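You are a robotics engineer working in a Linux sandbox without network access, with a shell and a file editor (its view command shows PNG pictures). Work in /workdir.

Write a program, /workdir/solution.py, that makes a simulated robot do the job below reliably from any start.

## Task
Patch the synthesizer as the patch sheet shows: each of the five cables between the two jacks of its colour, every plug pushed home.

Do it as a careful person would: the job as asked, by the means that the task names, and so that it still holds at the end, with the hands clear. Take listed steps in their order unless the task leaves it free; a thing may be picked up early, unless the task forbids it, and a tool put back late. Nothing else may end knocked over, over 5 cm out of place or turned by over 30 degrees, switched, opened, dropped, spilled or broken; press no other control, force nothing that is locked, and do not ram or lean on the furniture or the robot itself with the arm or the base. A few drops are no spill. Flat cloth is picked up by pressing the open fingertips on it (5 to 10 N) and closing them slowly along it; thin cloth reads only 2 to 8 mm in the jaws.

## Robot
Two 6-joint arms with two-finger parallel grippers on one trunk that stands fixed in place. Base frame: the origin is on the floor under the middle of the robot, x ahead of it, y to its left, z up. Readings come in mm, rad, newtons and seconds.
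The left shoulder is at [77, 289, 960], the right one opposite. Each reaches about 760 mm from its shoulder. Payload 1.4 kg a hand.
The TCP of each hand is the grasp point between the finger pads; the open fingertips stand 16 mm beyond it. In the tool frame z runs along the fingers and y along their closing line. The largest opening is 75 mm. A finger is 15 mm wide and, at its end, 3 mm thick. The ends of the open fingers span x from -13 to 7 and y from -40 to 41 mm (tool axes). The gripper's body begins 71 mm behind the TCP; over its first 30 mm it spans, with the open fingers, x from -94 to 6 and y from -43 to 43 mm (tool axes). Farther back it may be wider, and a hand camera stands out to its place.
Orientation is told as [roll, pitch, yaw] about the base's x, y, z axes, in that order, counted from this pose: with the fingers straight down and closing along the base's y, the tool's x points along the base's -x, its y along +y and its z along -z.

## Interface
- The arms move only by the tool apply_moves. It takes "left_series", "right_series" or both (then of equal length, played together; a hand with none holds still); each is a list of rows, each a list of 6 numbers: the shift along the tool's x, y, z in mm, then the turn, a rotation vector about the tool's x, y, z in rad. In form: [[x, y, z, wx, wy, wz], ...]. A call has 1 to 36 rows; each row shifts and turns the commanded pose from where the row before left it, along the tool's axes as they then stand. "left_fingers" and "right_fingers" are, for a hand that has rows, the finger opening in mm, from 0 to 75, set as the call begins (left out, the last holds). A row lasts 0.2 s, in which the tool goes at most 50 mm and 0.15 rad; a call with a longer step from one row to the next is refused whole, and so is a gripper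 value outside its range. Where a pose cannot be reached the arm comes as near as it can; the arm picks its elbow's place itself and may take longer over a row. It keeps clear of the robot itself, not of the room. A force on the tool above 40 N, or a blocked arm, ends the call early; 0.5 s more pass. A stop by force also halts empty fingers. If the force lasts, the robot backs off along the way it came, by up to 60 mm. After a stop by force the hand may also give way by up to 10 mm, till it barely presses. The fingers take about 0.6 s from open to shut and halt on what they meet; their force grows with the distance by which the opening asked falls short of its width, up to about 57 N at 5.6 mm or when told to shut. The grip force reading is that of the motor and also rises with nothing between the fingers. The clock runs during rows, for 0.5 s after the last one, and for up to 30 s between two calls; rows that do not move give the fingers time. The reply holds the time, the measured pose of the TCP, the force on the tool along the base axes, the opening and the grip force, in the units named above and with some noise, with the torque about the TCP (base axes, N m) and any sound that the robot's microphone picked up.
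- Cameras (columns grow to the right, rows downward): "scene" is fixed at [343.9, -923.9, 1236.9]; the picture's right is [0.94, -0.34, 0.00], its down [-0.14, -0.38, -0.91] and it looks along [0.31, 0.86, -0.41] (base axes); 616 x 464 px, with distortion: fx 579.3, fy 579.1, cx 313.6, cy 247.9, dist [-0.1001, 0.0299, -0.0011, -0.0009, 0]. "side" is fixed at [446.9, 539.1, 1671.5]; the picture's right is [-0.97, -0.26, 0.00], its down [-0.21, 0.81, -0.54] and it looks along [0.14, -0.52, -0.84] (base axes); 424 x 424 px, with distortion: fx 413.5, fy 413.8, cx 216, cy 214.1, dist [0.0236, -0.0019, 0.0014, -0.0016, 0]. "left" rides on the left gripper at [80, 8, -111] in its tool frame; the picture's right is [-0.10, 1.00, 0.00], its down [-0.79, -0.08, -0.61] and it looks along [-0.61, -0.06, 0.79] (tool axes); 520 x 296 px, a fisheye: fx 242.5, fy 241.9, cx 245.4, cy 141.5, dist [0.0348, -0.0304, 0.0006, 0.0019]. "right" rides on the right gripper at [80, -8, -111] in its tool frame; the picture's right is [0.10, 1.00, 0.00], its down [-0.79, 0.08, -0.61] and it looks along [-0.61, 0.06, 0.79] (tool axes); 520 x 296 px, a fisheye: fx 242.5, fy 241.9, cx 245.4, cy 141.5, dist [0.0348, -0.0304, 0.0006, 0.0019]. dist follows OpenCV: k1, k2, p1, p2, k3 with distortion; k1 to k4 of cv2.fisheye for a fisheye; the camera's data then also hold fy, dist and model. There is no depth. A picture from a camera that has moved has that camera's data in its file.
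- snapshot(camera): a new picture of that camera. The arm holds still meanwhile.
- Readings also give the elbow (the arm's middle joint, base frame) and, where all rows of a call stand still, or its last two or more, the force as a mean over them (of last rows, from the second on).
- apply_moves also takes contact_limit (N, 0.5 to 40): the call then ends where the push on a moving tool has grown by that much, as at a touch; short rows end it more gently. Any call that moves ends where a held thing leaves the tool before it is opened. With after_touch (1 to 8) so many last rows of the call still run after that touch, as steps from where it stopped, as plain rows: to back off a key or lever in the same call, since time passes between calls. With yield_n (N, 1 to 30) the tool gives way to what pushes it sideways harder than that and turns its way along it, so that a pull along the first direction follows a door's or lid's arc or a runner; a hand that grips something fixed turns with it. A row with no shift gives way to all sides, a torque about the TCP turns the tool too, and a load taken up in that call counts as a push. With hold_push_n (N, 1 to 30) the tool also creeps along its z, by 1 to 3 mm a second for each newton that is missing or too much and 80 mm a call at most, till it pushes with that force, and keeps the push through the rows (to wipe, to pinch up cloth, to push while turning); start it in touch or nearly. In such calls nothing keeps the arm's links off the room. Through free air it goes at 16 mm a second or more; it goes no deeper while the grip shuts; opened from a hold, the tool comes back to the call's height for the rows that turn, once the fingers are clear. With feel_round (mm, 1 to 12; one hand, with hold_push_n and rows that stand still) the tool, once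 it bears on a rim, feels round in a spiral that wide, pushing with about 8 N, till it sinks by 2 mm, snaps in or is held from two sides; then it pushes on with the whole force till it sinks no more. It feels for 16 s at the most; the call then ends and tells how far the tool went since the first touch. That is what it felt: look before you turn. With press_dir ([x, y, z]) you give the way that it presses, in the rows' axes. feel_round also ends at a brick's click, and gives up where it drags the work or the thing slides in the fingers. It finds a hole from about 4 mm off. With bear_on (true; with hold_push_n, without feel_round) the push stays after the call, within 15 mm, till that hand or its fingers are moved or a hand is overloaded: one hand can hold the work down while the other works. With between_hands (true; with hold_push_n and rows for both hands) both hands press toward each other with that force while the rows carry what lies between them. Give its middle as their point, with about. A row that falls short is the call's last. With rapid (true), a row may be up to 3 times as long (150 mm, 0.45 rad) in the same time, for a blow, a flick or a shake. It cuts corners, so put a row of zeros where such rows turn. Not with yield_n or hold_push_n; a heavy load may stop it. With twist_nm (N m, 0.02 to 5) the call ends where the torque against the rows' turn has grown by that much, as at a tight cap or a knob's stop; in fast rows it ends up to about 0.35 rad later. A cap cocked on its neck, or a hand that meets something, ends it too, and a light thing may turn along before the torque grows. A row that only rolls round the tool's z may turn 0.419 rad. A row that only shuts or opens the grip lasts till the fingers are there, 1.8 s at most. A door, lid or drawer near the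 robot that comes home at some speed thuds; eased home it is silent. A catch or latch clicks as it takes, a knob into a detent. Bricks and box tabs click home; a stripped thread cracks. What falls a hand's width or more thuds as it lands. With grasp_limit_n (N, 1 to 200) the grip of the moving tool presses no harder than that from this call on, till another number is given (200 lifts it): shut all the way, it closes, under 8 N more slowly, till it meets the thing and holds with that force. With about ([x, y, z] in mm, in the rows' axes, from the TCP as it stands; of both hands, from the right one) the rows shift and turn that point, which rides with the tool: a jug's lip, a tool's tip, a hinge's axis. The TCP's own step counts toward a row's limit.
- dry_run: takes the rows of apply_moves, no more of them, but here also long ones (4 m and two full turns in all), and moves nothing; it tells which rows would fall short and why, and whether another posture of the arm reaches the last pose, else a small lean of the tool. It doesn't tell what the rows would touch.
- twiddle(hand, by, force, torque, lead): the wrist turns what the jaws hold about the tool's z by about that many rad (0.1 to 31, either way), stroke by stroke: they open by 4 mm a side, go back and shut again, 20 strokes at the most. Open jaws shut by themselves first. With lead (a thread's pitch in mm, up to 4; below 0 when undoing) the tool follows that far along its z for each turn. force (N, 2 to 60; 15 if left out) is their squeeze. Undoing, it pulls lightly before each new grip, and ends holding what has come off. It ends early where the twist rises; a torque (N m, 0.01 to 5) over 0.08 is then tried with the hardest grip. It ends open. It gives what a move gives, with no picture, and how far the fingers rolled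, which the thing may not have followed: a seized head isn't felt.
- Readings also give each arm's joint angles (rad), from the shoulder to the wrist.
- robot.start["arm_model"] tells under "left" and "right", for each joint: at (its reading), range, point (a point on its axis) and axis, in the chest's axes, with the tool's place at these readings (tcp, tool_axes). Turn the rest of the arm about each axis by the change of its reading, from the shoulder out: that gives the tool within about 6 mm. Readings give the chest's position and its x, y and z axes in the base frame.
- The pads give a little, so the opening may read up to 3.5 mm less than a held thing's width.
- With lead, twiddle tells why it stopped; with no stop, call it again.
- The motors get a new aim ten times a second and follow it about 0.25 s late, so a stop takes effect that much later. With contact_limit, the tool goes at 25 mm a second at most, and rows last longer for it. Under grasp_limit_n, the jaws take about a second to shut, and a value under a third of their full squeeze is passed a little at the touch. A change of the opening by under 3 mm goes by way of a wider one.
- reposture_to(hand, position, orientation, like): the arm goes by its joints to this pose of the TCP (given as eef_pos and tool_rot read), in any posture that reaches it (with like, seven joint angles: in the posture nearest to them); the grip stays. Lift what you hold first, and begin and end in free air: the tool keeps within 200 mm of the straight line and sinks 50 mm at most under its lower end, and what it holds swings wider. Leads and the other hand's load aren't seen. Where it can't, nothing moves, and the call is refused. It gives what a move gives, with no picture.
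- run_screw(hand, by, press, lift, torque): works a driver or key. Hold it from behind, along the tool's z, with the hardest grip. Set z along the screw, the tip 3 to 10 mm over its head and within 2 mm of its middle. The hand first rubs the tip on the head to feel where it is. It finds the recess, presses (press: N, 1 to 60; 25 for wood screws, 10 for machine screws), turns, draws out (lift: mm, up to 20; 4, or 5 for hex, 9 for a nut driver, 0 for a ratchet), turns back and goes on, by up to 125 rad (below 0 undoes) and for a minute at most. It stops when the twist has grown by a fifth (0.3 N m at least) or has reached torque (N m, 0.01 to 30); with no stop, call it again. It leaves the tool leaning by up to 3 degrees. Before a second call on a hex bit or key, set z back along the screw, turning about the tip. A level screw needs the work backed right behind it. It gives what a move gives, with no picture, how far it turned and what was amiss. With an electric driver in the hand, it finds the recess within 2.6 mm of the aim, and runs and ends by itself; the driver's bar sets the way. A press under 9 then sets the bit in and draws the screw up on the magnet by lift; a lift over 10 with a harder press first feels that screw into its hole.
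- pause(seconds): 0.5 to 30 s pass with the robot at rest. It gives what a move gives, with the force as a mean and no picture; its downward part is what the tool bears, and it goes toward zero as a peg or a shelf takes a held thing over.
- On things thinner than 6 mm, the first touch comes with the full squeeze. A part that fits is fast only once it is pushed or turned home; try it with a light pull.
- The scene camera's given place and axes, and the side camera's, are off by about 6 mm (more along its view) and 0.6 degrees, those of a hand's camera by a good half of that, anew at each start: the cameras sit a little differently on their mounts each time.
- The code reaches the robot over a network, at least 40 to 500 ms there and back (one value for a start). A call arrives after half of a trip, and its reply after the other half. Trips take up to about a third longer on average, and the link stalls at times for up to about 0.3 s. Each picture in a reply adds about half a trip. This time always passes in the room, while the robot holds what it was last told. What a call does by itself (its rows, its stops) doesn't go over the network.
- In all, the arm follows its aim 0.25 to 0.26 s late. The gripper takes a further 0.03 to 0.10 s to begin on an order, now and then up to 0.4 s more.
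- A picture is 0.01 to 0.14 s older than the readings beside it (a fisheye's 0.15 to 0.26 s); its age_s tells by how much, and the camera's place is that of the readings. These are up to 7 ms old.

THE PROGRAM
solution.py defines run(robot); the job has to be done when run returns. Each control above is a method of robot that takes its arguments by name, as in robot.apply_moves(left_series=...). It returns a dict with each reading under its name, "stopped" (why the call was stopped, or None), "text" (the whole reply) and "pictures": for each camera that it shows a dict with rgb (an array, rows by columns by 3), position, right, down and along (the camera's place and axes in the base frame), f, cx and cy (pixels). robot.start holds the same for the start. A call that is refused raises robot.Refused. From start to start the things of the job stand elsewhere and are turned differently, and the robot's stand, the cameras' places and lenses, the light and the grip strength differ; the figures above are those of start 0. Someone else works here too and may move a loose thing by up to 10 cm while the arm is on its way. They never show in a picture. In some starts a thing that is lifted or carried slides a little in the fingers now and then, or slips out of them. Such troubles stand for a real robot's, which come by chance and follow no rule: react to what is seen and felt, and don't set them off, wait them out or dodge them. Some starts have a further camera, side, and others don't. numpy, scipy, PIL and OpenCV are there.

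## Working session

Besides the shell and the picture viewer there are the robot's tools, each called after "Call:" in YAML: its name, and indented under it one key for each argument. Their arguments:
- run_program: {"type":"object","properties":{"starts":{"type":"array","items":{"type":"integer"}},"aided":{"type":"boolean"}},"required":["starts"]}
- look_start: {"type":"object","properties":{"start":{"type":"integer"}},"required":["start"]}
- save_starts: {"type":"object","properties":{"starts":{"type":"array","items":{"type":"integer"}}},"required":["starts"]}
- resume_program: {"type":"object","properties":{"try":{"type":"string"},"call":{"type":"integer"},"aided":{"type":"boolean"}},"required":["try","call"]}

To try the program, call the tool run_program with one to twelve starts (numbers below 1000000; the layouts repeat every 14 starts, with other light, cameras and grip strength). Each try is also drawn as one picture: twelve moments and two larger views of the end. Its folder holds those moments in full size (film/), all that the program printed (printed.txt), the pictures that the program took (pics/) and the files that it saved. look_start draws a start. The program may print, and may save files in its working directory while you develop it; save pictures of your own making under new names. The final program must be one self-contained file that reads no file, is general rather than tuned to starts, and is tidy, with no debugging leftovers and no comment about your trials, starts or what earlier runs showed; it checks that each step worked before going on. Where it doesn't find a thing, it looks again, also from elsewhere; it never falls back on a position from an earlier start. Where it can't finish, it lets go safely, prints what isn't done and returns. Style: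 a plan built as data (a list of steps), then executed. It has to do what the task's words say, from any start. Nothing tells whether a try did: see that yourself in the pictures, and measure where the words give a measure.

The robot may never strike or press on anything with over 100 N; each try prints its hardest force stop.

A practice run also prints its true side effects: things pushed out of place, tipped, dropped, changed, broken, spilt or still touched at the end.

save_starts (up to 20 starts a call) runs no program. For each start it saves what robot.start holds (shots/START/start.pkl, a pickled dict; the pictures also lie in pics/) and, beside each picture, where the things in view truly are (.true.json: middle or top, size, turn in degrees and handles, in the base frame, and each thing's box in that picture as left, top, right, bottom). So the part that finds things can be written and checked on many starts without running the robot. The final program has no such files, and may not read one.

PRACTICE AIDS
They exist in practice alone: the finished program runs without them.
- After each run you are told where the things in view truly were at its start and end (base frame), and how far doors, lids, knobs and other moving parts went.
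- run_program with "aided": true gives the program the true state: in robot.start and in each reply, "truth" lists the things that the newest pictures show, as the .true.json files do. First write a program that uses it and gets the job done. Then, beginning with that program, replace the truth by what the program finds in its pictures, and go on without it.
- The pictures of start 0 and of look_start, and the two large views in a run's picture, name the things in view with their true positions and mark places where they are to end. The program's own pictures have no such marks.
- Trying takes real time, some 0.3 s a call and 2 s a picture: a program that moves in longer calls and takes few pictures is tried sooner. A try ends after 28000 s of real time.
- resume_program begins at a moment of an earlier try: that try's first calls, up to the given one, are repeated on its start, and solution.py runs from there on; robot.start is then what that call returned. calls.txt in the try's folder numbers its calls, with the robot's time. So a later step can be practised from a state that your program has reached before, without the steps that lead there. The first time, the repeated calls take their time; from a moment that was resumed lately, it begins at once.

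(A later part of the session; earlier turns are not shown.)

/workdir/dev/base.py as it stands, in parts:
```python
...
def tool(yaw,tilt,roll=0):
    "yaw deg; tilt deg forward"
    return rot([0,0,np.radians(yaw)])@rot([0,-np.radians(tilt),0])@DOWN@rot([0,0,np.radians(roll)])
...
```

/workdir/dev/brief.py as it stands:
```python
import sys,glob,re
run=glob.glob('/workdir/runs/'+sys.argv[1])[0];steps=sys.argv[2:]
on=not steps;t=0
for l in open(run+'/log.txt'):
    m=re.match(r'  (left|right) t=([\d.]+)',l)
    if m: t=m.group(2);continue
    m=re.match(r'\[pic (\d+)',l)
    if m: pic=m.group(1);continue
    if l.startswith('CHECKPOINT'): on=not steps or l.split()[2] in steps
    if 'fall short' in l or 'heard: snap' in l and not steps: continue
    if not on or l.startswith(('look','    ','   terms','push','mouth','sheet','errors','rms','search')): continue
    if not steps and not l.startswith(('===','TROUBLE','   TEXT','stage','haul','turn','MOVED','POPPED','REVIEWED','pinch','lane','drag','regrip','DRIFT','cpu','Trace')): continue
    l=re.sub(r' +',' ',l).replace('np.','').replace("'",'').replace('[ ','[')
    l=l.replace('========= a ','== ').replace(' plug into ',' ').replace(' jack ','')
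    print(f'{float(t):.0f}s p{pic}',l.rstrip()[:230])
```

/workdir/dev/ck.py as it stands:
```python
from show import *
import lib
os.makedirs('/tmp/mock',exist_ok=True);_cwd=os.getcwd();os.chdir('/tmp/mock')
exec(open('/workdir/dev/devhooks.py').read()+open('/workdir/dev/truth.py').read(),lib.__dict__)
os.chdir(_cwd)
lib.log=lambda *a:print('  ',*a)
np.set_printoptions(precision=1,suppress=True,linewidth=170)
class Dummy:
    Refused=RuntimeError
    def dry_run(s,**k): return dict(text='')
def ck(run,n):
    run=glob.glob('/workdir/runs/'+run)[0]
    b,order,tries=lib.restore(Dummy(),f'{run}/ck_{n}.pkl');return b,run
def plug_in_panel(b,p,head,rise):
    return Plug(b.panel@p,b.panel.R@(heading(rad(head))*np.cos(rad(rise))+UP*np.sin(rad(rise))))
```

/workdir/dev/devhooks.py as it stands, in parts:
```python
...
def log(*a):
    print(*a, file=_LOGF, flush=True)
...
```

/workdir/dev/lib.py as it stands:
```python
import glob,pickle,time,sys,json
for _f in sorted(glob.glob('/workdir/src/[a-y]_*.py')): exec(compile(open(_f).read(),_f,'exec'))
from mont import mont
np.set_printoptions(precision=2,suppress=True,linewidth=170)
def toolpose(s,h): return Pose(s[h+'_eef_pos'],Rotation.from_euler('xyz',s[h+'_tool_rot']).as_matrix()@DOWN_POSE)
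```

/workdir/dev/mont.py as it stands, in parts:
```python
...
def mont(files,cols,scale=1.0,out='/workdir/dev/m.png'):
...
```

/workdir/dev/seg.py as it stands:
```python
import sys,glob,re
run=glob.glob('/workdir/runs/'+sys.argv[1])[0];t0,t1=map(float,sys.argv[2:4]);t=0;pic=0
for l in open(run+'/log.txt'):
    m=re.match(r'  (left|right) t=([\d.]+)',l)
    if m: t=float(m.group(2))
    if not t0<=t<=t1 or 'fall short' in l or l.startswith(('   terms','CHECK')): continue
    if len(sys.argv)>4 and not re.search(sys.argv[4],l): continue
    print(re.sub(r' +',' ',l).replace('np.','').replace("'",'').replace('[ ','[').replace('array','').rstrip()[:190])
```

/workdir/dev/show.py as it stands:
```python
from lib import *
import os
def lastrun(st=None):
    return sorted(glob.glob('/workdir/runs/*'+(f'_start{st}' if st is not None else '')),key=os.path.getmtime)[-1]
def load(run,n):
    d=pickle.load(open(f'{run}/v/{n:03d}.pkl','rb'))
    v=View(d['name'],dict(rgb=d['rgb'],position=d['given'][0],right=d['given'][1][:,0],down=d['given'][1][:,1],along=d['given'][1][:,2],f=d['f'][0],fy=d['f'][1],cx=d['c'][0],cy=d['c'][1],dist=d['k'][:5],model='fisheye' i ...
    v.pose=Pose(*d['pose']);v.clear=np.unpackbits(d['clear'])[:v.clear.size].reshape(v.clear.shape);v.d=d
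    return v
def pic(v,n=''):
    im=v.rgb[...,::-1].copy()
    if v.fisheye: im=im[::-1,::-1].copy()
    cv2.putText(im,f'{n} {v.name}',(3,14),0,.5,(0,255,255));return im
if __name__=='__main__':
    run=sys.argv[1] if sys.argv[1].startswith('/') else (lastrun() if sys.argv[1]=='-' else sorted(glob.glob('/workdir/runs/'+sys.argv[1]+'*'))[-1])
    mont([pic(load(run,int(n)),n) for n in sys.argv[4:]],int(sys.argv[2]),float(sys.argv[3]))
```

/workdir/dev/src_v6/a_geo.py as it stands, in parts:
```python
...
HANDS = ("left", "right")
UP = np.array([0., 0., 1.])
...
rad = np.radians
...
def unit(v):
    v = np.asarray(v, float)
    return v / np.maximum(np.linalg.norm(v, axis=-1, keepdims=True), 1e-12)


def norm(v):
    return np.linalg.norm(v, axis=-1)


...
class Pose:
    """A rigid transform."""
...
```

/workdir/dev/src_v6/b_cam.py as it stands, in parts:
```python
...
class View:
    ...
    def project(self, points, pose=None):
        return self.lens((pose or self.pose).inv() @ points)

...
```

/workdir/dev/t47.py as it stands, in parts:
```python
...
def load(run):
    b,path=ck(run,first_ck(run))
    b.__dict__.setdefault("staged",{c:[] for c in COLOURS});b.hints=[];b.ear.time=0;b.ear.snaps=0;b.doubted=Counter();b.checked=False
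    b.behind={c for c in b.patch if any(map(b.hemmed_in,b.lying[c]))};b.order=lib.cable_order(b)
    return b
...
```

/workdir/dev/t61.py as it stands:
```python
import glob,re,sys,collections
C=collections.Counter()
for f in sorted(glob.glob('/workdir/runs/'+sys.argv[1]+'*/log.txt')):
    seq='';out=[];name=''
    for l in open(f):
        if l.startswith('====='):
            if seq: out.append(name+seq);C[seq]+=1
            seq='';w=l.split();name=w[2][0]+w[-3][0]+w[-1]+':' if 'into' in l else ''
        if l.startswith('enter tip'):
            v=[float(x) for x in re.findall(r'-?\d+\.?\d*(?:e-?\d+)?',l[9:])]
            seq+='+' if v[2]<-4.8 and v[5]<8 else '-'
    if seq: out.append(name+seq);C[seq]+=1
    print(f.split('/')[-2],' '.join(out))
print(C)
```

```bash
cd /workdir; python dev/brief.py 022_start68 | cut -c1-150 | grep -v haul | head -42; cat dev/t63.py
```

```text
88s p18 ========= the purple cable out from behind the synthesizer
88s p18 == green OUT5
104s p20 turn right at [-23. -120. 10.5] heading -120 rise -20 roll 0 lean 140 room 33 to 55 cost 3.6
104s p20 turn right at [-23. -120. 6.] heading -120 rise 0 roll 0 lean 120 room 17 to 55 cost 3.1
155s p25 TROUBLE the plug sits too badly in the hand to reach its
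166s p25 stage right at [-23. -72. 6.] heading -120 rise 0 roll 0 lean 65 room 16 cost 5.3
179s p26 == green OUT5
262s p36 == blue IN5
274s p38 turn right at [-63. -240. -32.2] heading -150 rise -48 roll 0 lean 140 room 33 to 55 cost 9.8
274s p38 stage right at [-23. -288. -45.5] heading -30 rise 0 roll 0 lean 140 room 21 cost 8.6
274s p38 turn right at [-43. -264. -32.2] heading -165 rise -48 roll 0 lean 130 room 56 to 55 cost 6.2
354s p44 TROUBLE the right arm cannot reach its way
370s p44 stage right at [-43. -264. -41.] heading -165 rise -20 roll 0 lean 86 room 28 cost 5.7
384s p45 == blue IN5
462s p52 == blue OUT4
650s p75 TROUBLE the pin does not find the
668s p75 stage right at [-23. 120. 6.] heading -90 rise 0 roll 0 lean 83 room 16 cost 9.4
699s p78 == blue OUT4
775s p86 regrip [0.3 1. -1.7]
782s p86 == green IN4
849s p94 turn right at [-43. -264. -32.2] heading -165 rise -48 roll 0 lean 130 room 56 to 55 cost 6.0
904s p98 DRIFT (float64(52.67882498359591), float64(0.7072110126126309)) 19
904s p98 MOVED [-33.4 -27.5 -0.6 -0. 0. -0.4]
909s p99 TROUBLE the plug sits too badly in the hand to reach its
925s p99 stage right at [-63. -312. -45.5] heading 60 rise 0 roll 0 lean 94 room 40 cost 5.1
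949s p100 == green IN4
1082s p119 DRIFT (float64(4.4092492642619145), float64(5.812972146077641)) 21
1086s p120 TROUBLE no loose green plug is in sight
1091s p120 == green IN4
1215s p139 DRIFT (float64(3.292295330069327), float64(5.519759844284863)) 21
1219s p140 TROUBLE no loose green plug is in sight
1223s p140 == green IN4
1352s p160 TROUBLE no loose green plug is in sight
1357s p160 == purple OUT3
1435s p168 == purple OUT3
1479s p173 pinch left at [142.5 305.8 -51.5] tilt 12 yaw -20 cost 0.9 room 34
1479s p173 lane [array([143.2, 297.1]), array([210.8, 278.9])] heading -105 yaw 10
1512s p180 == purple OUT3
1520s p182 turn left at [-3. 96. 6.] heading 45 rise 0 roll 0 lean 90 room 16 to 60 cost 3.4
1715s p203 regrip [-0.8 -0.5 2.1]
1730s p203 regrip [-1.4 0.5 2.2]
1743s p203 == purple IN6
from ck import *
lib.log=lambda *a:None
for run,n,jacks in (('020_start54',60,[('OUT',4),('IN',4),('OUT',3),('IN',3),('IN',5),('OUT',2)]),('020_start54',781,[('OUT',2)]),('020_start36',71,[('OUT',0),('IN',0),('OUT',1),('IN',2)]),('020_start36',935,[('OUT',0),('IN',0),('OUT',1),('IN',2)]),('020_start28',None,[('OUT',4),('IN',4),('IN',5),('OUT',2)])):
    if n is None: n=min(int(f.split('_')[-1][:-4]) for f in glob.glob(f'/workdir/runs/{run}/ck_*'))
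    b,_=ck(run,n);print(run,n,list(b.seated))
    for j in jacks:
        for h,arm in b.arms.items():
            s=[(l,b.seat_for(arm,lib.in_hand(rad(l)),j)) for l in (-60,-50,-40,50,60,70,80,85,90,95,100,110)]
            print('  ',j,h,' '.join(f'{l}:{x.cost:.1f}@{np.degrees(x.turn):.0f}' for l,x in s if x))
```

```bash
cd /workdir; python dev/seg.py 022_start50 300 400 'LYING|INHAND|grasp |enter|push|hold |mouth|set down|refit|limit|hidden' | cut -c1-230 | head -40; python dev/seg.py 022_start50 752 965 'LYING|INHAND|grasp |enter|push|hold |mouth|set down|refit|hidden' | cut -c1-200 | head -60
```

```text
LYING blue [[-27.8 -271.2 -38.4] head 64 rise 18 ev 1.8] TRUE [[-45.2 -72. 13.5] head 13 rise 89, [-29.2 -270.6 -42.9] head 76 rise 18]
grasp right lean 65 roll 45 skew -12 bite 6.0 direct True cost 4.1 room 16.2 open 30.0 deeper 7.0 clutter 1/251
refit by [-0.3 -6.3 0.4] turn -2 evidence 0.86 [1. 1. 0. 0.9]
set down off by [1.2 -1.4 -0.6 -0.2 -0.1 -0.2]
 right t=330.4 rows=7 at=[262.4 -81.6 763. ] err=[1.3 -0.5 1.8] F=[0.7 0.6 0.5] w=11.1 {grasp_limit_n: 10, right_fingers: 0.0} g=10.6
 right t=332.3 rows=5 at=[271. -105.4 796.1] err=[0.9 -1. -0.4] F=[0.4 0. -1.1] w=10.5 {grasp_limit_n: 200} g=51.0
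 INHAND tip [27.8 0.2 18.9] model [28.3 0. 17.9] lean 81.2 ERR [0.2 1. -0.6]
mouth turn 22.5 2.1891450356799407
hold [29.3 2.2 23.7] was [28.3 0. 17.9] lean 76.0 side 0.4 [True_] from [-142.3 156.8 121.7]
 INHAND tip [26.8 -1. 23.7] model [29.3 2.2 23.7] lean 77.7 ERR [-0.2 -3.4 2.2]
hold [29.9 -1.5 25.1] was [29.3 2.2 23.7] lean 76.2 side 2.0 [True_, True_] from [-237.1 2. 154.7]
 INHAND tip [27.7 -1. 24.2] model [29.9 -1.5 25.1] lean 77.7 ERR [0.3 0.5 2.3]
hidden
hold [28. -1.9 24.5] was [29.9 -1.5 25.1] lean 76.7 side 2.3 [True_, False_] from [-240.7 0.4 116.2]
enter tip [0.6 -4.8 -2.5] [-3.2 -3.8 12.9]
mouth turn 29.999999999999996 2.894970073426486
hold [28.3 -2.4 22.3] was [29.9 -1.5 25.1] lean 82.6 side 2.4 [True_] from [-63.6 186.8 123.2]
 INHAND tip [27.7 -2. 23.5] model [28.3 -2.4 22.3] lean 77.4 ERR [1.4 0.1 0.3]
hold [28.4 -2.2 22.4] was [28.3 -2.4 22.3] lean 82.6 side 3.0 [True_, True_] from [-199.4 53.5 119.9]
 INHAND tip [26.5 -1.7 24.2] model [28.4 -2.2 22.4] lean 77.4 ERR [2.2 -0.1 1.4]
hidden
hold [28.4 -0.5 22.8] was [28.4 -2.2 22.4] lean 82.9 side 2.9 [True_, True_] from [-241.1 51.4 120. ]
 INHAND tip [24.5 -3.6 21.1] model [28.4 -0.5 22.8] lean 90.4 ERR [-2.1 -3. 3.9]
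LYING blue [[14.8 -325.1 -42.7] head 73 rise 12 ev 1.8] TRUE [[-45.9 -72.7 12.5] head 0 rise 90, [13. -327.1 -43.1] head 75 rise 11]
grasp left lean 60 roll 0 skew 0 bite 6.0 direct True cost 1.1 room 21.6 open 28.0 deeper 4.6 clutter 0/45
refit by [-4.1 -2.5 2.1] turn -0 evidence 0.97 [1. 1. 0. 1.]
set down off by [0.6 2.3 1.8 0. 0.5 -0.2]
 INHAND tip [28.7 -1.1 26.1] model [27. 0. 20.6] lean 64.9 ERR [-2.2 -2.3 -4.9]
mouth turn 0.0 1.169790492342024
hold [31.9 0.2 22.7] was [27. 0. 20.6] lean 63.1 side -0.4 [False_] from [21.8 -243.4 123.1]
hold [32.2 -2. 20.6] was [27. 0. 20.6] lean 70.0 side -0.7 [True_] from [-172.6 -197.5 121.8]
 INHAND tip [29.2 -2.9 21.6] model [32.2 -2. 20.6] lean 65.1 ERR [1.1 -2.2 2.1]
hold [32.1 -0.1 17. ] was [32.2 -2. 20.6] lean 80.4 side -3.4 [True_, True_] from [179.4 -147.7 120.9]
 INHAND tip [29.2 -2.9 21.6] model [32.1 -0.1 17. ] lean 65.1 ERR [1.9 -5.8 0.2]
hold [31.7 0.8 13.9] was [32.1 -0.1 17. ] lean 86.2 side -3.6 [True_, True_] from [177.4 -148.7 119.3]
 INHAND tip [30.4 -1.5 13. ] model [31.7 0.8 13.9] lean 86.2 ERR [-2.1 -0.9 1.6]
set down off by [1.1 2.5 3.9 0.2 0.2 -0.1]
LYING blue [[2.5 -327.8 -45.4] head 62 rise 0 ev 1.7] TRUE [[-45.2 -72. 12.5] head 0 rise 90, [1.1 -329.1 -44.2] head 72 rise 8]
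grasp left lean 70 roll 0 skew 0 bite 6.0 direct True cost 1.6 room 23.5 open 28.0 deeper 0.2 clutter 0/43
refit by [-4.8 -1.6 2.1] turn -4 evidence 0.97 [1. 1. 0. 1.]
set down off by [2.5 0.6 2.4 -0. 0.2 0.3]
 INHAND tip [26. 0.5 27. ] model [29.3 0. 19.9] lean 69.3 ERR [0.3 0.5 -7.8]
mouth turn 0.0 1.2827459163690762
hold [23.6 1.1 21.1] was [29.3 0. 19.9] lean 68.0 side -0.3 [True_] from [22.6 -240.4 123.8]
 INHAND tip [28.2 0.5 22.6] model [23.6 1.1 21.1] lean 70.2 ERR [-0.5 -0.2 -4.8]
hold [28.5 -0.3 22.1] was [23.6 1.1 21.1] lean 71.2 side 0.9 [False_, True_] from [180.8 -146.8 120.3]
 INHAND tip [28.4 -0.2 21.9] model [28.5 -0.3 22.1] lean 70.2 ERR [-0. 0.2 0.1]
hold [29.3 -1. 21.1] was [28.5 -0.3 22.1] lean 76.6 side 1.8 [True_, True_] from [-170.5 -200. 124.3]
 INHAND tip [29.1 -0.9 22.9] model [29.3 -1. 21.1] lean 70.2 ERR [1.4 -1.2 -0.5]
hold [30.5 -1.2 19.7] was [29.3 -1. 21.1] lean 80.2 side 1.9 [True_, True_] from [-170.3 -199.9 123.9]
 INHAND tip [28.8 -3.7 20.8] model [30.5 -1.2 19.7] lean 75.9 ERR [-0.6 -2.8 1.3]
hold [32.4 -1.3 18.6] was [30.5 -1.2 19.7] lean 83.2 side 1.7 [True_, True_] from [-170.1 -200.1 123.7]
 INHAND tip [28.1 -3.9 18.1] model [32.4 -1.3 18.6] lean 81.8 ERR [-1.7 -2.3 4.2]
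```

```bash
cd /workdir/dev; cat > holdpics.py <<'EOF'
# holdpics.py RUN pic... : crops round the holder's fingertips
from ck import *
run=glob.glob('/workdir/runs/'+sys.argv[1])[0];ims=[]
for n in map(int,sys.argv[3:]):
    v=load(run,n);tool=Pose(*v.d['arms'][HANDS[v.name=='left']]['pose']);c=np.round(v.project(tool@np.array([8,0,14]))).astype(int);h=int(sys.argv[2]);K=180/h
    im=cv2.copyMakeBorder(v.rgb[...,::-1],200,200,200,200,0)[c[1]+200-h:c[1]+200+h,c[0]+200-h:c[0]+200+h]
    im=cv2.resize(im,None,fx=K,fy=K,interpolation=cv2.INTER_CUBIC)[::-1,::-1].copy();cv2.putText(im,f"p{n}",(3,14),0,.5,(0,255,255));ims.append(im)
mont(ims,4,1)
EOF
python holdpics.py 022_start50 60 75 76 77 78 84 85 86 87 88 95 96 97; python seg.py 022_start50 815 836 'left t=|hold ' | cut -c1-200
```

```text
hold [32.2 -2. 20.6] was [27. 0. 20.6] lean 70.0 side -0.7 [True_] from [-172.6 -197.5 121.8]
hold [32.1 -0.1 17. ] was [32.2 -2. 20.6] lean 80.4 side -3.4 [True_, True_] from [179.4 -147.7 120.9]
 left t=831.7 rows=9 at=[444.7 92.6 835.6] err=[0.8 0.8 -2. ] F=[-0.7 0. 0.8] w=10.7 {} g=50.8
 left t=834.0 rows=7 at=[443.8 91.4 836.8] err=[0.7 0.3 -2.4] F=[-0.9 0. 2. ] w=10.7 {} g=51.0
hold [31.7 0.8 13.9] was [32.1 -0.1 17. ] lean 86.2 side -3.6 [True_, True_] from [177.4 -148.7 119.3]
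```

View /workdir/dev/m.png

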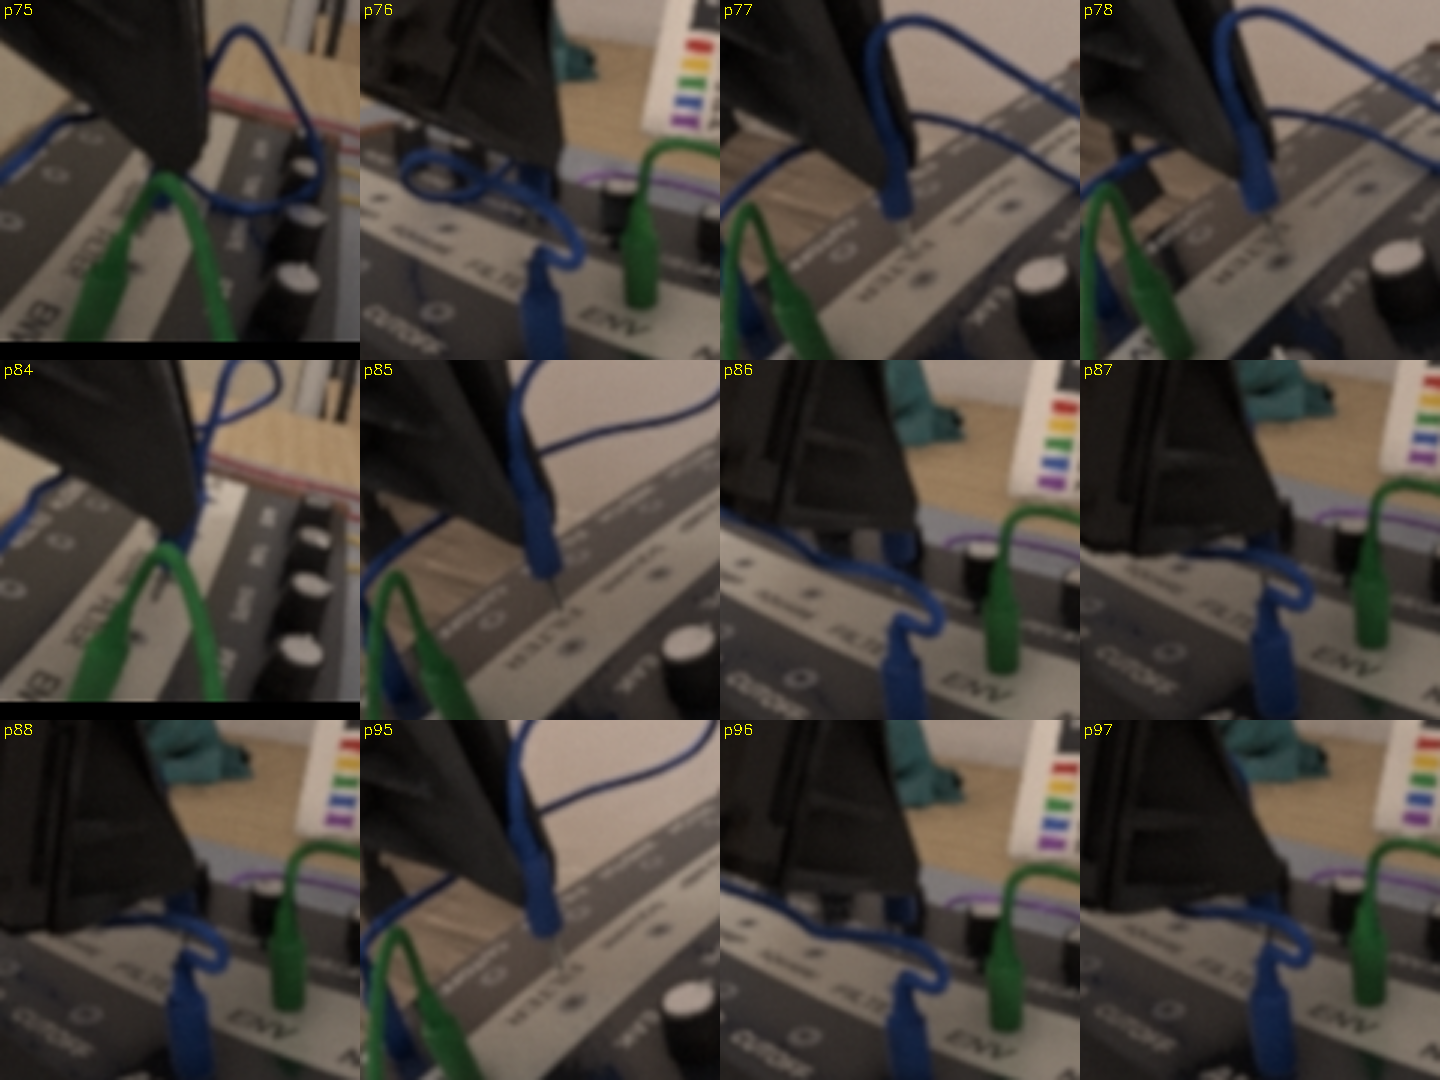

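```bash
cd /workdir/dev; python t61.py 020 | cut -c1-200 | tail -16; python t61.py 022 | cut -c1-220; python brief.py 020_start36 | grep -v haul | cut -c1-130 | head -40
```

```text
020_start28 gO5:+ bI5:+ bO4:-+ gI4:+ pI6:+ pO3:+ yO1:+ yI1:+ rO2:+ rI3:+
020_start29 gO5:-+ bI5:+ bO4:+ gI4:--+ pI6:-+ yO1:+ yI1:+ pI6:+ pO3:+ rO2:+ rI3:+
020_start30 gO5:+ bI5:--+ bO4:+ gI4:--+ pI6:+ pO3:+ yO1:--+ yI1:-+ rO2:+ rI3:------ rI3:---+
020_start33 gO5:+ bI5:+ bO4:+ gI4:+ pI6:+ pO3:+ yO1:-+ yI1:+ rO2:-+ rI3:+
020_start34 gO5:+ bI5:--+ bO4:+ gI4:+ pI6:--+ pO3:+ yO1:-+ yI1:--+ rO2:+ rI3:-+
020_start35 gO5:+ bI5:+ bO4:+ gI4:+ pI6:+ pO3:+ yO1:+ yI1:+ rO2:+ rI3:+
020_start36 gO5:+ bI5:-+ bO4:+ gI4:+ pI6:--+ pO3:------ pO3:+
020_start37 gO5:+ bI5:+ bO4:+ gI4:+ pO3:-+ pI6:+ yO1:+ yI1:--+ rO2:+ rI3:-+
020_start38 gO5:+ bI5:+ bO4:+ gI4:+ pI6:--- pI6:+ pI6:---+ pI6:+ pO3:-+ yO1:+ yI1:+ rO2:+ rI3:-+
020_start39 gO5:+ bI5:+ bO4:+ gI4:------ gI4:+ pI6:------ pI6:+ pO3:-+ yO1:+ yI1:+ rO2:+ rI3:+
020_start41 gO5:+ bI5:+ bO4:+ gI4:+ pI6:+ pO3:+ yO1:+ yI1:-+ rO2:+ rI3:+
020_start54 gO5:-+ bI5:+ bO4:+ gI4:--+ pI6:------ pI6:--+
Counter({'+': 85, '-+': 16, '--+': 11, '------': 5, '---+': 2, '---': 1})
022_start43 gO5:+ bI5:+ bO4:------ bO4:+ gI4:+ pI6:+ pO3:-+ yO1:+ yI1:+ rO2:---+ rI3:+
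022_start50 gO5:+ bI5:+ bO4:------ pI6:-+ pO3:-+ bO4:- bO4:- bO4:-+ yO1:+ yI1:+
022_start52 gO5:+ bI5:-+ bO4:+ bO4:+ gI4:+ pI6:-- pI6:+ yO1:+ yI1:+ rO2:+ pI6:+ pI6:+
022_start68 gO5:+ bI5:+ bO4:----- bO4:+ pO3:----+ pI6:+ yO1:--+ yO1:+ yI1:+
Counter({'+': 28, '-+': 5, '------': 2, '-': 2, '---+': 1, '--': 1, '-----': 1, '----+': 1, '--+': 1})
131s p21 ========= the purple cable out from behind the synthesizer
131s p21 == green OUT5
230s p30 == blue IN5
342s p41 regrip [0. 1. 0.3]
353s p41 TROUBLE the right arm cannot reach its way
360s p41 == blue IN5
395s p43 regrip [0.6 0. 0.2]
409s p43 regrip [0.8 0.2 0.7]
426s p43 regrip [1. -0.6 1.1]
449s p45 == blue OUT4
518s p51 TROUBLE the plug sits too badly in the hand to reach its
541s p51 stage left at [-23. -312. -45.5] heading 75 rise 0 roll 0 lean 80 room 19 cost 8.2
559s p52 == blue OUT4
648s p59 == green IN4
683s p62  TEXT [stopped in row 1 (left hand): the force on the tool passed its limit at 40 N (the readings are from after the stop
684s p62 TROUBLE the left arm was stopped: stopped in row 1 (left hand): the force on the tool passed its limit at 40 N (the readi
691s p62 == green IN4
768s p70 TROUBLE the left arm cannot reach its way
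787s p70 stage left at [17. -312. -45.5] heading 90 rise 0 roll 0 lean 82 room 28 cost 3.3
806s p71 == green IN4
886s p80 TROUBLE the left arm cannot reach its way
910s p80 stage left at [17. -312. -45.5] heading 90 rise 0 roll 0 lean 78 room 24 cost 2.8
928s p81 == green IN4
1020s p89 regrip [1. -1.6 0.1]
1030s p89 == purple IN6
1054s p91 turn right at [177. -192. -45.5] heading 90 rise 0 roll 0 lean 110 room 45 to 75 cost 4.2
1054s p91 turn right at [197. -192. -45.5] heading 90 rise 0 roll 0 lean 110 room 25 to 75 cost 4.2
1115s p97 == purple IN6
1261s p112 regrip [0.6 1.5 1.1]
1269s p112 TROUBLE the right arm was stopped: out of reach
1281s p112 == purple IN6
1312s p114 regrip [0.9 -0.8 -0.3]
1323s p114 regrip [0.6 -0.7 0.2]
1336s p114 regrip [0.1 -0.9 -0.5]
1353s p116 == purple OUT3
1572s p145 TROUBLE the pin does not find the
1590s p145 stage right at [17. -360. -45.5] heading 105 rise 0 roll 0 lean 71 room 29 cost 3.7
1606s p146 == purple OUT3
1634s p149 TROUBLE the plugs body is not in the jaws (they read 2.3 mm)
1640s p149 == purple OUT3
```

```bash
cd /workdir/dev; cat > t68.py <<'EOF'
import glob,re,sys
num=lambda s:[float(x) for x in re.findall(r'-?\d+\.?\d*(?:e[-+]?\d+)?',s)]
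for f in sorted(glob.glob('/workdir/runs/'+sys.argv[1]+'*/log.txt')):
    out=[];cur=None;fit=None
    for l in open(f):
        if l.startswith('====='): w=l.split();name=w[2][0]+w[-3][0]+w[-1];cur=None
        if l.startswith('grasp '): g=l.split()[1][0]+l.split()[3]
        if "_fingers': 0.0" in l or "'grasp_limit_n': 2}" in l: pass
        if l.startswith('mouth turn'):
            if cur is None: cur=[f.split('/')[-2][-2:],name,hand];out.append(cur)
            cur.append('|')
        m=re.match(r'  (left|right) t=',l)
        if m: hand=m.group(1)[0]
        if l.startswith('hold ['): fit=round(num(l.split('lean')[1])[0])
        if 'INHAND' in l and cur is not None and fit is not None: cur.append(f"{fit}/{round(num(l.split('lean')[1])[0])}");fit=None
        if l.startswith('enter tip') and cur: v=num(l[9:]);cur.append('+' if v[2]<-4.8 and v[5]<8 else '-')
        if l.startswith('TROUBLE') and cur: cur.append('T')
    for c in out:
        T=[int(x.split('/')[1]) for x in c if '/' in x];E=[int(x.split('/')[0])-int(x.split('/')[1]) for x in c if '/' in x]
        if T and (max(T)-min(T)>6 or max(map(abs,E))>8): print(' '.join(c)[:230])
    print(f.split('/')[-2],len(out))
EOF
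python t68.py 020; python t68.py 022
```

```text
28 bI5 r | 77/80 80/80 80/79 83/81 82/87 +
28 pO3 r | 43/60 42/60 41/42 +
020_start28 10
29 rI3 l | 85/82 87/82 87/89 86/88 +
020_start29 12
30 gI4 r | 81/81 82/81 80/82 81/80 - | 83/81 83/81 83/85 - | 79/86 75/86 77/81 +
30 yI1 l | 82/80 89/80 - | 84/88 83/88 82/84 82/84 +
30 rI3 l | 73/74 73/74 74/76 - | 77/76 77/76 76/81 76/79 76/79 - | 66/80 66/80 66/77 65/77 65/77 - | 74/78 66/78 65/78 65/77 - | 74/78 66/78 64/77 63/77 64/77 - | 69/77 68/77 68/78 - T
30 rI3 l | 72/70 72/71 73/72 - | 75/76 75/76 74/78 - | 61/77 60/77 60/71 - | 71/72 71/72 72/74 72/74 +
020_start30 11
33 pO3 r | 53/74 52/74 52/54 +
020_start33 10
34 bI5 r | 78/79 80/79 81/79 - | 74/83 74/83 74/80 73/79 - | 78/80 79/80 79/79 +
34 pO3 r | 52/75 51/75 52/53 51/53 +
34 yI1 l | 88/81 94/81 | 94/90 94/89 95/90 95/90 - | 96/90 88/90 87/90 88/89 - | 93/89 92/89 +
020_start34 10
35 pO3 r | 54/76 52/76 53/53 +
020_start35 10
36 bO4 l | 86/77 80/77 T
36 gI4 l | 67/77 77/77 81/80 82/84 T
36 gI4 l | 57/74 63/74 67/64 +
36 pO3 r | 71/63 70/63 70/68 71/68 - | 72/68 71/68 72/68 - | 72/69 72/69 72/68 72/68 - | 71/68 70/68 70/67 - | 71/67 69/67 70/66 - | 71/67 64/67 69/60 70/66 71/67 - T
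020_start36 10
37 pO3 l | 71/70 74/70 75/76 - | 73/79 71/79 71/74 70/74 +
37 yI1 l | 86/82 87/82 87/84 87/84 87/85 - | 80/88 78/88 78/81 77/81 78/81 - | 85/82 84/82 85/85 84/84 +
37 rI3 l | 67/81 79/81 79/82 - | 75/82 74/82 74/82 +
020_start37 10
38 pI6 r | 90/56 92/56 | 89/77 88/77 88/78 89/78 - | 84/76 80/76 80/64 - | 87/65 92/65 | 93/77 84/77 84/73 - | 88/72 96/72 T
38 pI6 r | 62/53 58/53 + T
38 pI6 l | 69/57 69/57 68/67 68/67 64/67 - | 69/63 68/63 68/67 - | 67/67 66/67 65/64 - | 67/62 66/62 66/64 +
38 pI6 r | 66/56 65/56 67/63 68/66 +
020_start38 13
39 gI4 r | 63/82 76/82 77/82 - | 82/83 71/83 70/82 - | 80/83 80/83 75/84 74/84 73/83 - | 85/87 81/87 82/87 - | 87/89 86/89 85/90 - | 80/91 80/91 78/90 79/90 - T
39 pI6 r | 70/79 74/79 - | 68/81 68/81 68/79 - | 72/79 74/79 75/82 76/82 - | 74/83 72/83 72/80 - | 73/84 79/84 81/85 - | 79/89 76/89 75/88 75/88 75/88 - T
39 pO3 r | 55/63 47/63 46/54 - | 58/57 58/57 58/62 +
020_start39 12
020_start41 10
54 gI4 r | 79/69 77/69 74/80 74/76 - | 80/75 80/75 80/78 - | 79/82 79/82 +
54 pI6 r | 76/67 76/67 75/85 77/85 77/87 - | 67/87 66/87 67/67 67/69 68/69 - | 70/68 70/68 70/73 - | 70/73 70/73 71/72 71/72 71/72 - | 73/71 74/71 74/76 74/76 - | 76/75 75/75 76/76 75/78 77/76 - T
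020_start54 8
43 bO4 r | 58/76 59/76 59/76 - | 68/79 84/79 84/88 - | 81/88 84/88 85/90 82/91 - | 82/91 84/91 83/95 - | 84/95 85/95 85/94 - | 87/95 85/95 84/94 - T
43 pO3 r | 56/85 56/85 56/61 56/60 - | 52/59 52/59 50/54 50/53 51/53 +
43 rO2 l | 74/79 65/79 66/79 64/79 63/79 - | 84/80 86/80 86/89 - | 80/89 76/89 72/83 70/82 68/81 - | 75/82 74/82 74/83 +
022_start43 11
50 bO4 r | 76/78 76/78 - | 83/77 83/77 83/90 83/92 83/95 - | 78/89 78/89 80/80 79/84 79/84 - | 80/84 79/84 81/82 81/85 - | 86/85 79/85 82/82 83/88 - | 78/89 78/89 79/80 79/80 79/82 - T
50 bO4 l | 70/65 80/65 86/86 T
50 bO4 l | 68/70 71/70 77/70 80/76 83/82 T
50 bO4 l | 62/70 71/70 80/70 81/76 85/79 T
50 bO4 l | 73/64 82/64 88/64 | 90/91 91/91 90/92 90/91 90/91 - T
50 bO4 l | 71/64 88/64 T
50 bO4 l | 62/63 58/63 60/55 60/58 62/58 - | 60/59 84/59 | 82/83 96/83 T
50 bO4 l | 50/53 53/53 50/41 49/38 49/36 - | 48/32 53/32 79/32 + T
50 yO1 l | 64/81 T
50 yI1 l | 61/72 62/72 T
50 yI1 l | 60/82 72/82 70/77 68/73 +
022_start50 18
52 bO4 r | 54/72 50/72 46/72 41/72 38/71 + T
52 bO4 l | 77/65 70/65 70/71 70/70 +
52 pI6 r | 91/58 93/58 T
52 pI6 r | 75/50 78/50 79/74 78/75 - | 78/75 80/75 79/75 81/74 80/76 - | 78/75 79/75 83/71 82/76 84/76 T
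52 pI6 r | 68/60 69/60 70/68 +
52 pI6 r | 86/70 91/70 | 84/82 89/82 T
52 pI6 r | 78/57 79/57 79/77 77/78 +
022_start52 14
68 gO5 r | 65/80 65/80 T
68 bO4 r | 82/66 83/66 | 82/83 82/83 81/81 82/81 81/81 - | 82/81 81/81 82/81 - | 82/82 82/82 82/81 - | 82/81 82/81 81/81 - | 81/81 83/81 83/83 - T
68 pO3 l | 57/66 57/66 53/66 53/64 - | 66/65 66/65 66/70 66/70 - | 68/70 66/70 66/72 - | 68/71 67/71 67/72 67/72 - | 69/72 69/72 67/73 66/71 +
68 pI6 l | 79/63 80/63 81/76 +
68 yO1 l | 65/65 64/65 66/66 65/66 - | 63/66 51/66 50/66 50/65 50/65 - | 63/67 64/67 64/67 + T
68 yO1 r | 66/57 66/57 66/65 +
022_start68 12
```

```bash
cd /workdir/dev; cat > t69.py <<'EOF'
from ck import *
import re
num=lambda s:[float(x) for x in re.findall(r'-?\d+\.?\d*(?:e[-+]?\d+)?',s)]
for run in sorted(glob.glob('/workdir/runs/'+sys.argv[1])):
    out=[];cur=None
    for l in open(run+'/log.txt'):
        m=re.match(r'\[pic (\d+) (\w+)',l)
        if m: pic=int(m.group(1))
        if l.startswith('====='): w=l.split();name=w[2][0]+w[-3][0]+w[-1];colour=w[2];cur=None
        if l.startswith('mouth turn'):
            if cur is None: cur=[run[-2:],name];out.append(cur)
            cur.append('|')
        if l.startswith('hold ['):
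            d=pickle.load(open(f'{run}/v/{pic:03d}.pkl','rb'));tool=Pose(*d['arms'][HANDS[d['name']=='left']]['pose'])
            T=[t for t in d['truth'] or [] if t['name']==colour+' patch plug' and norm(np.array(t['centre'])-tool.p)<35]
            fit,side=num(l.split('lean')[1])[:2];up=UP@tool.R;cmd=np.degrees(np.arctan2(-up[0],-up[2]))
            if T: cur.append(f"{fit:.0f}({fit-cmd:+.0f}:{T[0]['tilt']:.0f})")
        if l.startswith('enter tip') and cur: v=num(l[9:]);cur.append('+' if v[2]<-4.8 and v[5]<8 else '-')
        if l.startswith('TROUBLE') and cur: cur.append('T')
    for c in out:
        if 'T' in c or c.count('-')>1: print(' '.join(c)[:330])
EOF
python t69.py '022_start[45]*'
```

```text
43 bO4 | 58(-2:22) 59(-1:22) 59(-0:23) - | 68(+9:26) 84(+25:26) 84(+1:8) - | 81(-2:8) 84(+2:8) 85(+3:11) 82(-1:11) - | 82(+0:12) 84(+2:12) 83(-1:15) - | 84(+2:16) 85(+2:16) 85(+2:15) - | 87(+4:16) 85(+2:16) 84(+2:15) - T
43 gI4 | 82(+6:5) 82(+7:5) 81(-1:2) 81(-0:2) + T
43 rO2 | 84(+9:4) 74(-0:4) 71(-3:4) 65(-10:4) 66(+1:14) 64(-2:13) 63(-0:15) - | 84(+20:16) 86(+23:16) 86(+2:5) - | 100(+17:5) 80(-4:5) 82(-1:5) 76(-8:5) 72(-3:7) 70(-2:9) 68(-2:11) - | 75(+7:14) 74(+6:14) 74(-1:9) +
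50 bO4 | 76(+11:13) 76(+11:13) 77(-1:1) - | 83(+6:1) 83(+6:1) 83(-1:7) 83(-1:8) 83(-2:10) - | 78(-5:6) 78(-6:6) 80(+2:3) 79(-1:4) 79(-1:4) - | 80(+1:4) 79(-0:4) 81(+1:3) 81(+0:4) - | 86(+5:4) 79(-2:4) 82(+2:3) 83(+1:6) - | 78(-5:6) 78(-5:6) 79(+0:2) 79(+0:2) 79(+0:3) - T
50 bO4 | 67(-3:3) T
50 bO4 | 63(+3:6) 70(+10:6) 80(+21:6) 86(+10:11) T
50 bO4 | 68(-2:1) 71(+1:1) 77(+7:1) 80(+6:4) 83(+5:8) T
50 bO4 | 62(-7:0) 71(+1:0) 80(+10:0) 81(+6:5) 85(+8:7) T
50 pI6 | 65(+6:7) 65(+6:7) 65(+1:4) 65(+1:4) 65(+0:4) - | 66(+1:4) 66(+1:4) 63(-2:4) 65(+2:5) 65(+0:5) + T
50 bO4 | 73(+13:9) 82(+23:9) 88(+29:9) | 90(+6:16) 91(+6:16) 90(+5:16) 90(+7:16) 90(+6:16) - T
50 bO4 | 71(+6:8) 88(+23:8) T
50 bO4 | 62(-3:11) 60(-4:11) 58(-6:11) 60(+3:18) 60(+0:16) 62(+2:16) - | 60(-2:18) 84(+22:18) | 82(-2:4) 96(+13:4) T
50 bO4 | 72(-2:3) 65(-9:3) T
50 bO4 | 50(-9:16) 53(-7:16) 50(-2:24) 49(-1:26) 49(+0:27) - | 48(-1:32) 53(+4:32) 79(+30:32) 80(+4:6) + T
50 yO1 | 64(+4:22) T
50 yI1 | 61(-3:12) 62(-3:12) T
52 bO4 | 54(-6:14) 50(-10:14) 46(-4:24) 41(-5:28) 38(-2:33) + T
52 pI6 | 91(+16:19) 93(+19:19) T
52 pI6 | 75(+11:15) 78(+13:15) 79(+1:4) 78(+0:3) - | 78(-1:3) 80(+2:3) 79(-0:5) 81(+2:5) 80(-0:5) - | 78(-2:5) 79(-2:5) 83(+5:7) 82(-1:7) 84(+2:6) T
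52 pI6 | 86(+10:6) 91(+16:6) | 84(-1:71) 89(+4:70) T
```

```bash
cd /workdir/dev; cat > t70.py <<'EOF'
from ck import *
S=pickle.load(open(sys.argv[1],'rb'));R=[]
for s in S:
    L=s['looks']
    if len(L)<3 or s['ok'] is None or not L[-1]['truth']: continue
    l=L[-1];tip,back=l['truth'];tilt=np.degrees(np.arccos(back[2]));tool=Pose(*l['tool'])
    centre=tip+24*back;a=rad(l['lean']);axis=tool.R@np.array([-np.sin(a),np.sin(rad(l['side'])),-np.cos(a)])
    e=(centre-(tool@np.array(l['fit'])+24*axis));fwd=unit(tool.R[:,2]*[1,1,0])
    R.append((s['ok'],s['k'],tilt,e@fwd,e@np.cross(UP,fwd),e[2],l['lean']))
R=np.array(R,float)
for lo,hi in ((0,2.5),(2.5,4.5),(4.5,6.5),(6.5,9.5),(9.5,90)):
    m=(R[:,2]>=lo)&(R[:,2]<hi);print(lo,hi,m.sum(),'ok',R[m,0].mean().round(2),'first tries',(m&(R[:,1]==0)).sum(),R[m&(R[:,1]==0),0].mean().round(2),'centre err mean',R[m,3:6].mean(0),'std',R[m,3:6].std(0))
for ok in (0,1):
    m=(R[:,0]==ok)&(R[:,2]<4.5);print(ok,m.sum(),R[m,3:6].mean(0),R[m,3:6].std(0))
for lo,hi in ((30,60),(60,70),(70,78),(78,84),(84,100)):
    m=(R[:,6]>=lo)&(R[:,6]<hi);print('lean',lo,hi,m.sum(),R[m,0].mean().round(2),R[m,2].mean().round(1))
EOF
python t70.py hold20.pkl; python - <<'EOF'
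import pickle,glob
d=pickle.load(open('/workdir/runs/022_start50/v/078.pkl','rb'))
print([t for t in d['truth'] if 'blue' in t['name']])
EOF
```

```text
0 2.5 83 ok 0.71 first tries 66 0.76 centre err mean [ 0.4 -0.2  0.8] std [0.8 1.1 0.6]
2.5 4.5 56 ok 0.57 first tries 29 0.66 centre err mean [ 0.6 -0.5  0.5] std [1.  1.2 0.8]
4.5 6.5 20 ok 0.8 first tries 12 0.83 centre err mean [ 0.8 -0.2  0.5] std [0.9 1.  0.8]
6.5 9.5 10 ok 0.4 first tries 3 0.67 centre err mean [ 1.  -0.2  0.4] std [1.2 1.2 0.9]
9.5 90 20 ok 0.05 first tries 4 0.25 centre err mean [ 0.1 -0.2  0.7] std [3.9 2.1 3.6]
0 48 [ 0.7 -0.5  0.5] [1.1 1.4 0.7]
1 91 [ 0.3 -0.2  0.7] [0.7 0.9 0.7]
lean 30 60 14 0.71 6.6
lean 60 70 25 0.52 4.5
lean 70 78 71 0.58 4.0
lean 78 84 63 0.67 3.3
lean 84 100 16 0.38 4.1
[{'name': 'blue patch cable', 'centre': [461.0, 99.0, 831.0], 'corners': [[376.0, 71.0, 830.0], [521.0, 82.0, 820.0], [497.0, 130.0, 802.0], [374.0, 75.0, 832.0]], 'top_z': 871.0}, {'name': 'blue patch plug', 'centre': [381.0, 80.0, 806.0], 'size': [12.0, 12.0, 48.0], 'yaw': -115.0, 'tilt': 0, 'foot_top_z': [782.0, 830.0]}, {'name': 'blue patch plug', 'centre': [448.0, 83.0, 826.0], 'size': [12.0, 12.0, 48.0], 'yaw': -116.0, 'tilt': 11, 'foot_top_z': [801.0, 851.0]}]
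```

```bash
cd /workdir; grep -l "felt\|feel" runs/*/log.txt runs/*/printed.txt 2>/dev/null | head; sed -n 30,62p dev/exp3.py; f=$(grep -l "feel_round" runs/*/log.txt | head -3); for x in $f; do echo $x; grep -A3 "feel_round" $x | cut -c1-420 | head -24; done
```

```text
runs/008_start0/log.txt
        b.travel(arm,lay.hover(),load=g.held.p)
        press(arm,lay,1);held([arm.hand])
        arm.grip(NARROW,4);held([arm.hand])
        if take.arm is not arm: raise Trouble('other arm')
        n=int(abs(take.lean-lay.lean)/.07)+1
        arm.play([Grasp(b,arm,lay.plug.p,lay.plug.R[:,2],l).tool.shifted(.5*UP) for l in np.linspace(lay.lean,take.lean,n+1)[1:]]+[take.tool.shifted(-3*UP)],rest=2)
        g=take;held([arm.hand])
        arm.grip(0,5);arm.line(g.hover(),rest=2);held([arm.hand])
    mouth,_=b.seat_pose(arm,g.held,jack)
    at=lambda h:mouth.shifted(h*UP)@g.held.inv()
    log('mouth yaw',np.degrees(azimuth(mouth.R[:,0])))
    b.travel(arm,at(45),load=g.held.p);b.look(arm)
    lk=b.lookout(other,arm,at(6),mouth.p+12*UP)
    if lk: b.travel(other,lk,fingers=0)
    arm.line(at(12),step=12);arm.settle(at(6))
    p=held([arm.hand]);p2=held([other.hand]+cams);p=p or p2
    if p: log('   BLIND ERROR',p[0]-mouth.p-6*UP)
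    down=[float(v) for v in -UP@arm.pose.R]
    arm.settle(at(2),1)
    arm.play([],rest=10,hold_push_n=_F[0],press_dir=down,feel_round=4);log(arm.reply['text'][-600:])
    p=held([other.hand]+cams);b.look(arm)
    arm.grip(NARROW+5,4)
    b.seated[jack]=colour
    arm.line(arm.aim@Pose([0,0,-25]),step=10);arm.line(arm.aim.shifted(50*UP-15*heading(azimuth(mouth.R[:,0]))),rest=2)
    b.look(arm);true_plugs(b,colour,[other.hand])
    b.park(other);b.park(arm)
_ALL={};_F=[15]
def run(robot):
    b=Planner(robot);b.find_panel();true_panel(b)
    L,R=b.arms['left'],b.arms['right']
    b.park(L);b.calibrate(R);b.park(R);b.calibrate(L);b.settle_frames();b.park(L)
    for cam in b.fixed[::-1][:1]:
        b.picture(cam)
runs/008_start0/log.txt
  left t=85.0 rows=10 at=[511.6 112.4 812.2] err=[ -3.7   1.6 -18.1] F=[-2.1  1.4  8.3] w=10.6 {'hold_push_n': 15, 'press_dir': [0.964982659380708, 0.0018855103243865417, 0.26230690411301444], 'feel_round': 4} stopped in row 10 (left hand): it sank and bears again, or is held from two sides; the commanded pose is now the measured one 
7]
right_mean force: [-1.32, -0.4, -0.07]
right_ft_torque: [0.02, -0.01, -0.02]
--
  left t=168.9 rows=10 at=[517.1  62.8 828. ] err=[ 2.2  1.  -3.5] F=[-3.7  1.5  2.3] w=10.6 {'hold_push_n': 15, 'press_dir': [0.8544828856200251, -0.02087879235163422, 0.5190597983011331], 'feel_round': 4} stopped in row 10 (left hand): it sank and bears again, or is held from two sides; the commanded pose is now the measured one 
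, 0.9, 0.3]
right_mean force: [-1.73, -0.44, -0.04]
right_ft_torque: [-0.01, 0.03, -0.02]
--
  right t=275.3 rows=10 at=[504.8 -87.4 825.9] err=[-8.5 -8.6 -5.1] F=[1.4 1.2 6.9] w=10.6 {'hold_push_n': 15, 'press_dir': [0.8710175827559549, 0.008674157850660844, 0.4911752533623361], 'feel_round': 4} None 
elbow: [294.1, 217.1, 1092.1]
right_eef_pos: [503.8, -78.8, 834.0]
right_tool_rot: [0.017, -1.222, -0.014]
--
  right t=343.1 rows=10 at=[511.7 -36.4 810.7] err=[ -8.2  -3.  -21.4] F=[-3.  -1.3  2.4] w=10.8 {'hold_push_n': 15, 'press_dir': [0.9638652021660109, -0.00034716644682153435, 0.26639022416172276], 'feel_round': 4} stopped in row 10 (right hand): it sank and bears again, or is held from two sides; the commanded pose is now the measured one 
 -1.3, 2.4]
right_mean force: [-2.57, -0.8, 8.01]
right_ft_torque: [-0.04, 0.01, 0.04]
--
  right t=446.2 rows=10 at=[514.6  18.1 814.2] err=[ -1.7   3.6 -23.1] F=[5.8 1.1 5.8] w=9.7 {'hold_push_n': 15, 'press_dir': [0.8566145401547122, 0.011549112340465963, 0.5158276336138643], 'feel_round': 4} None 
59]
left_elbow: [269.1, 237.2, 1135.1]
right_eef_pos: [510.4, 28.4, 823.4]
```

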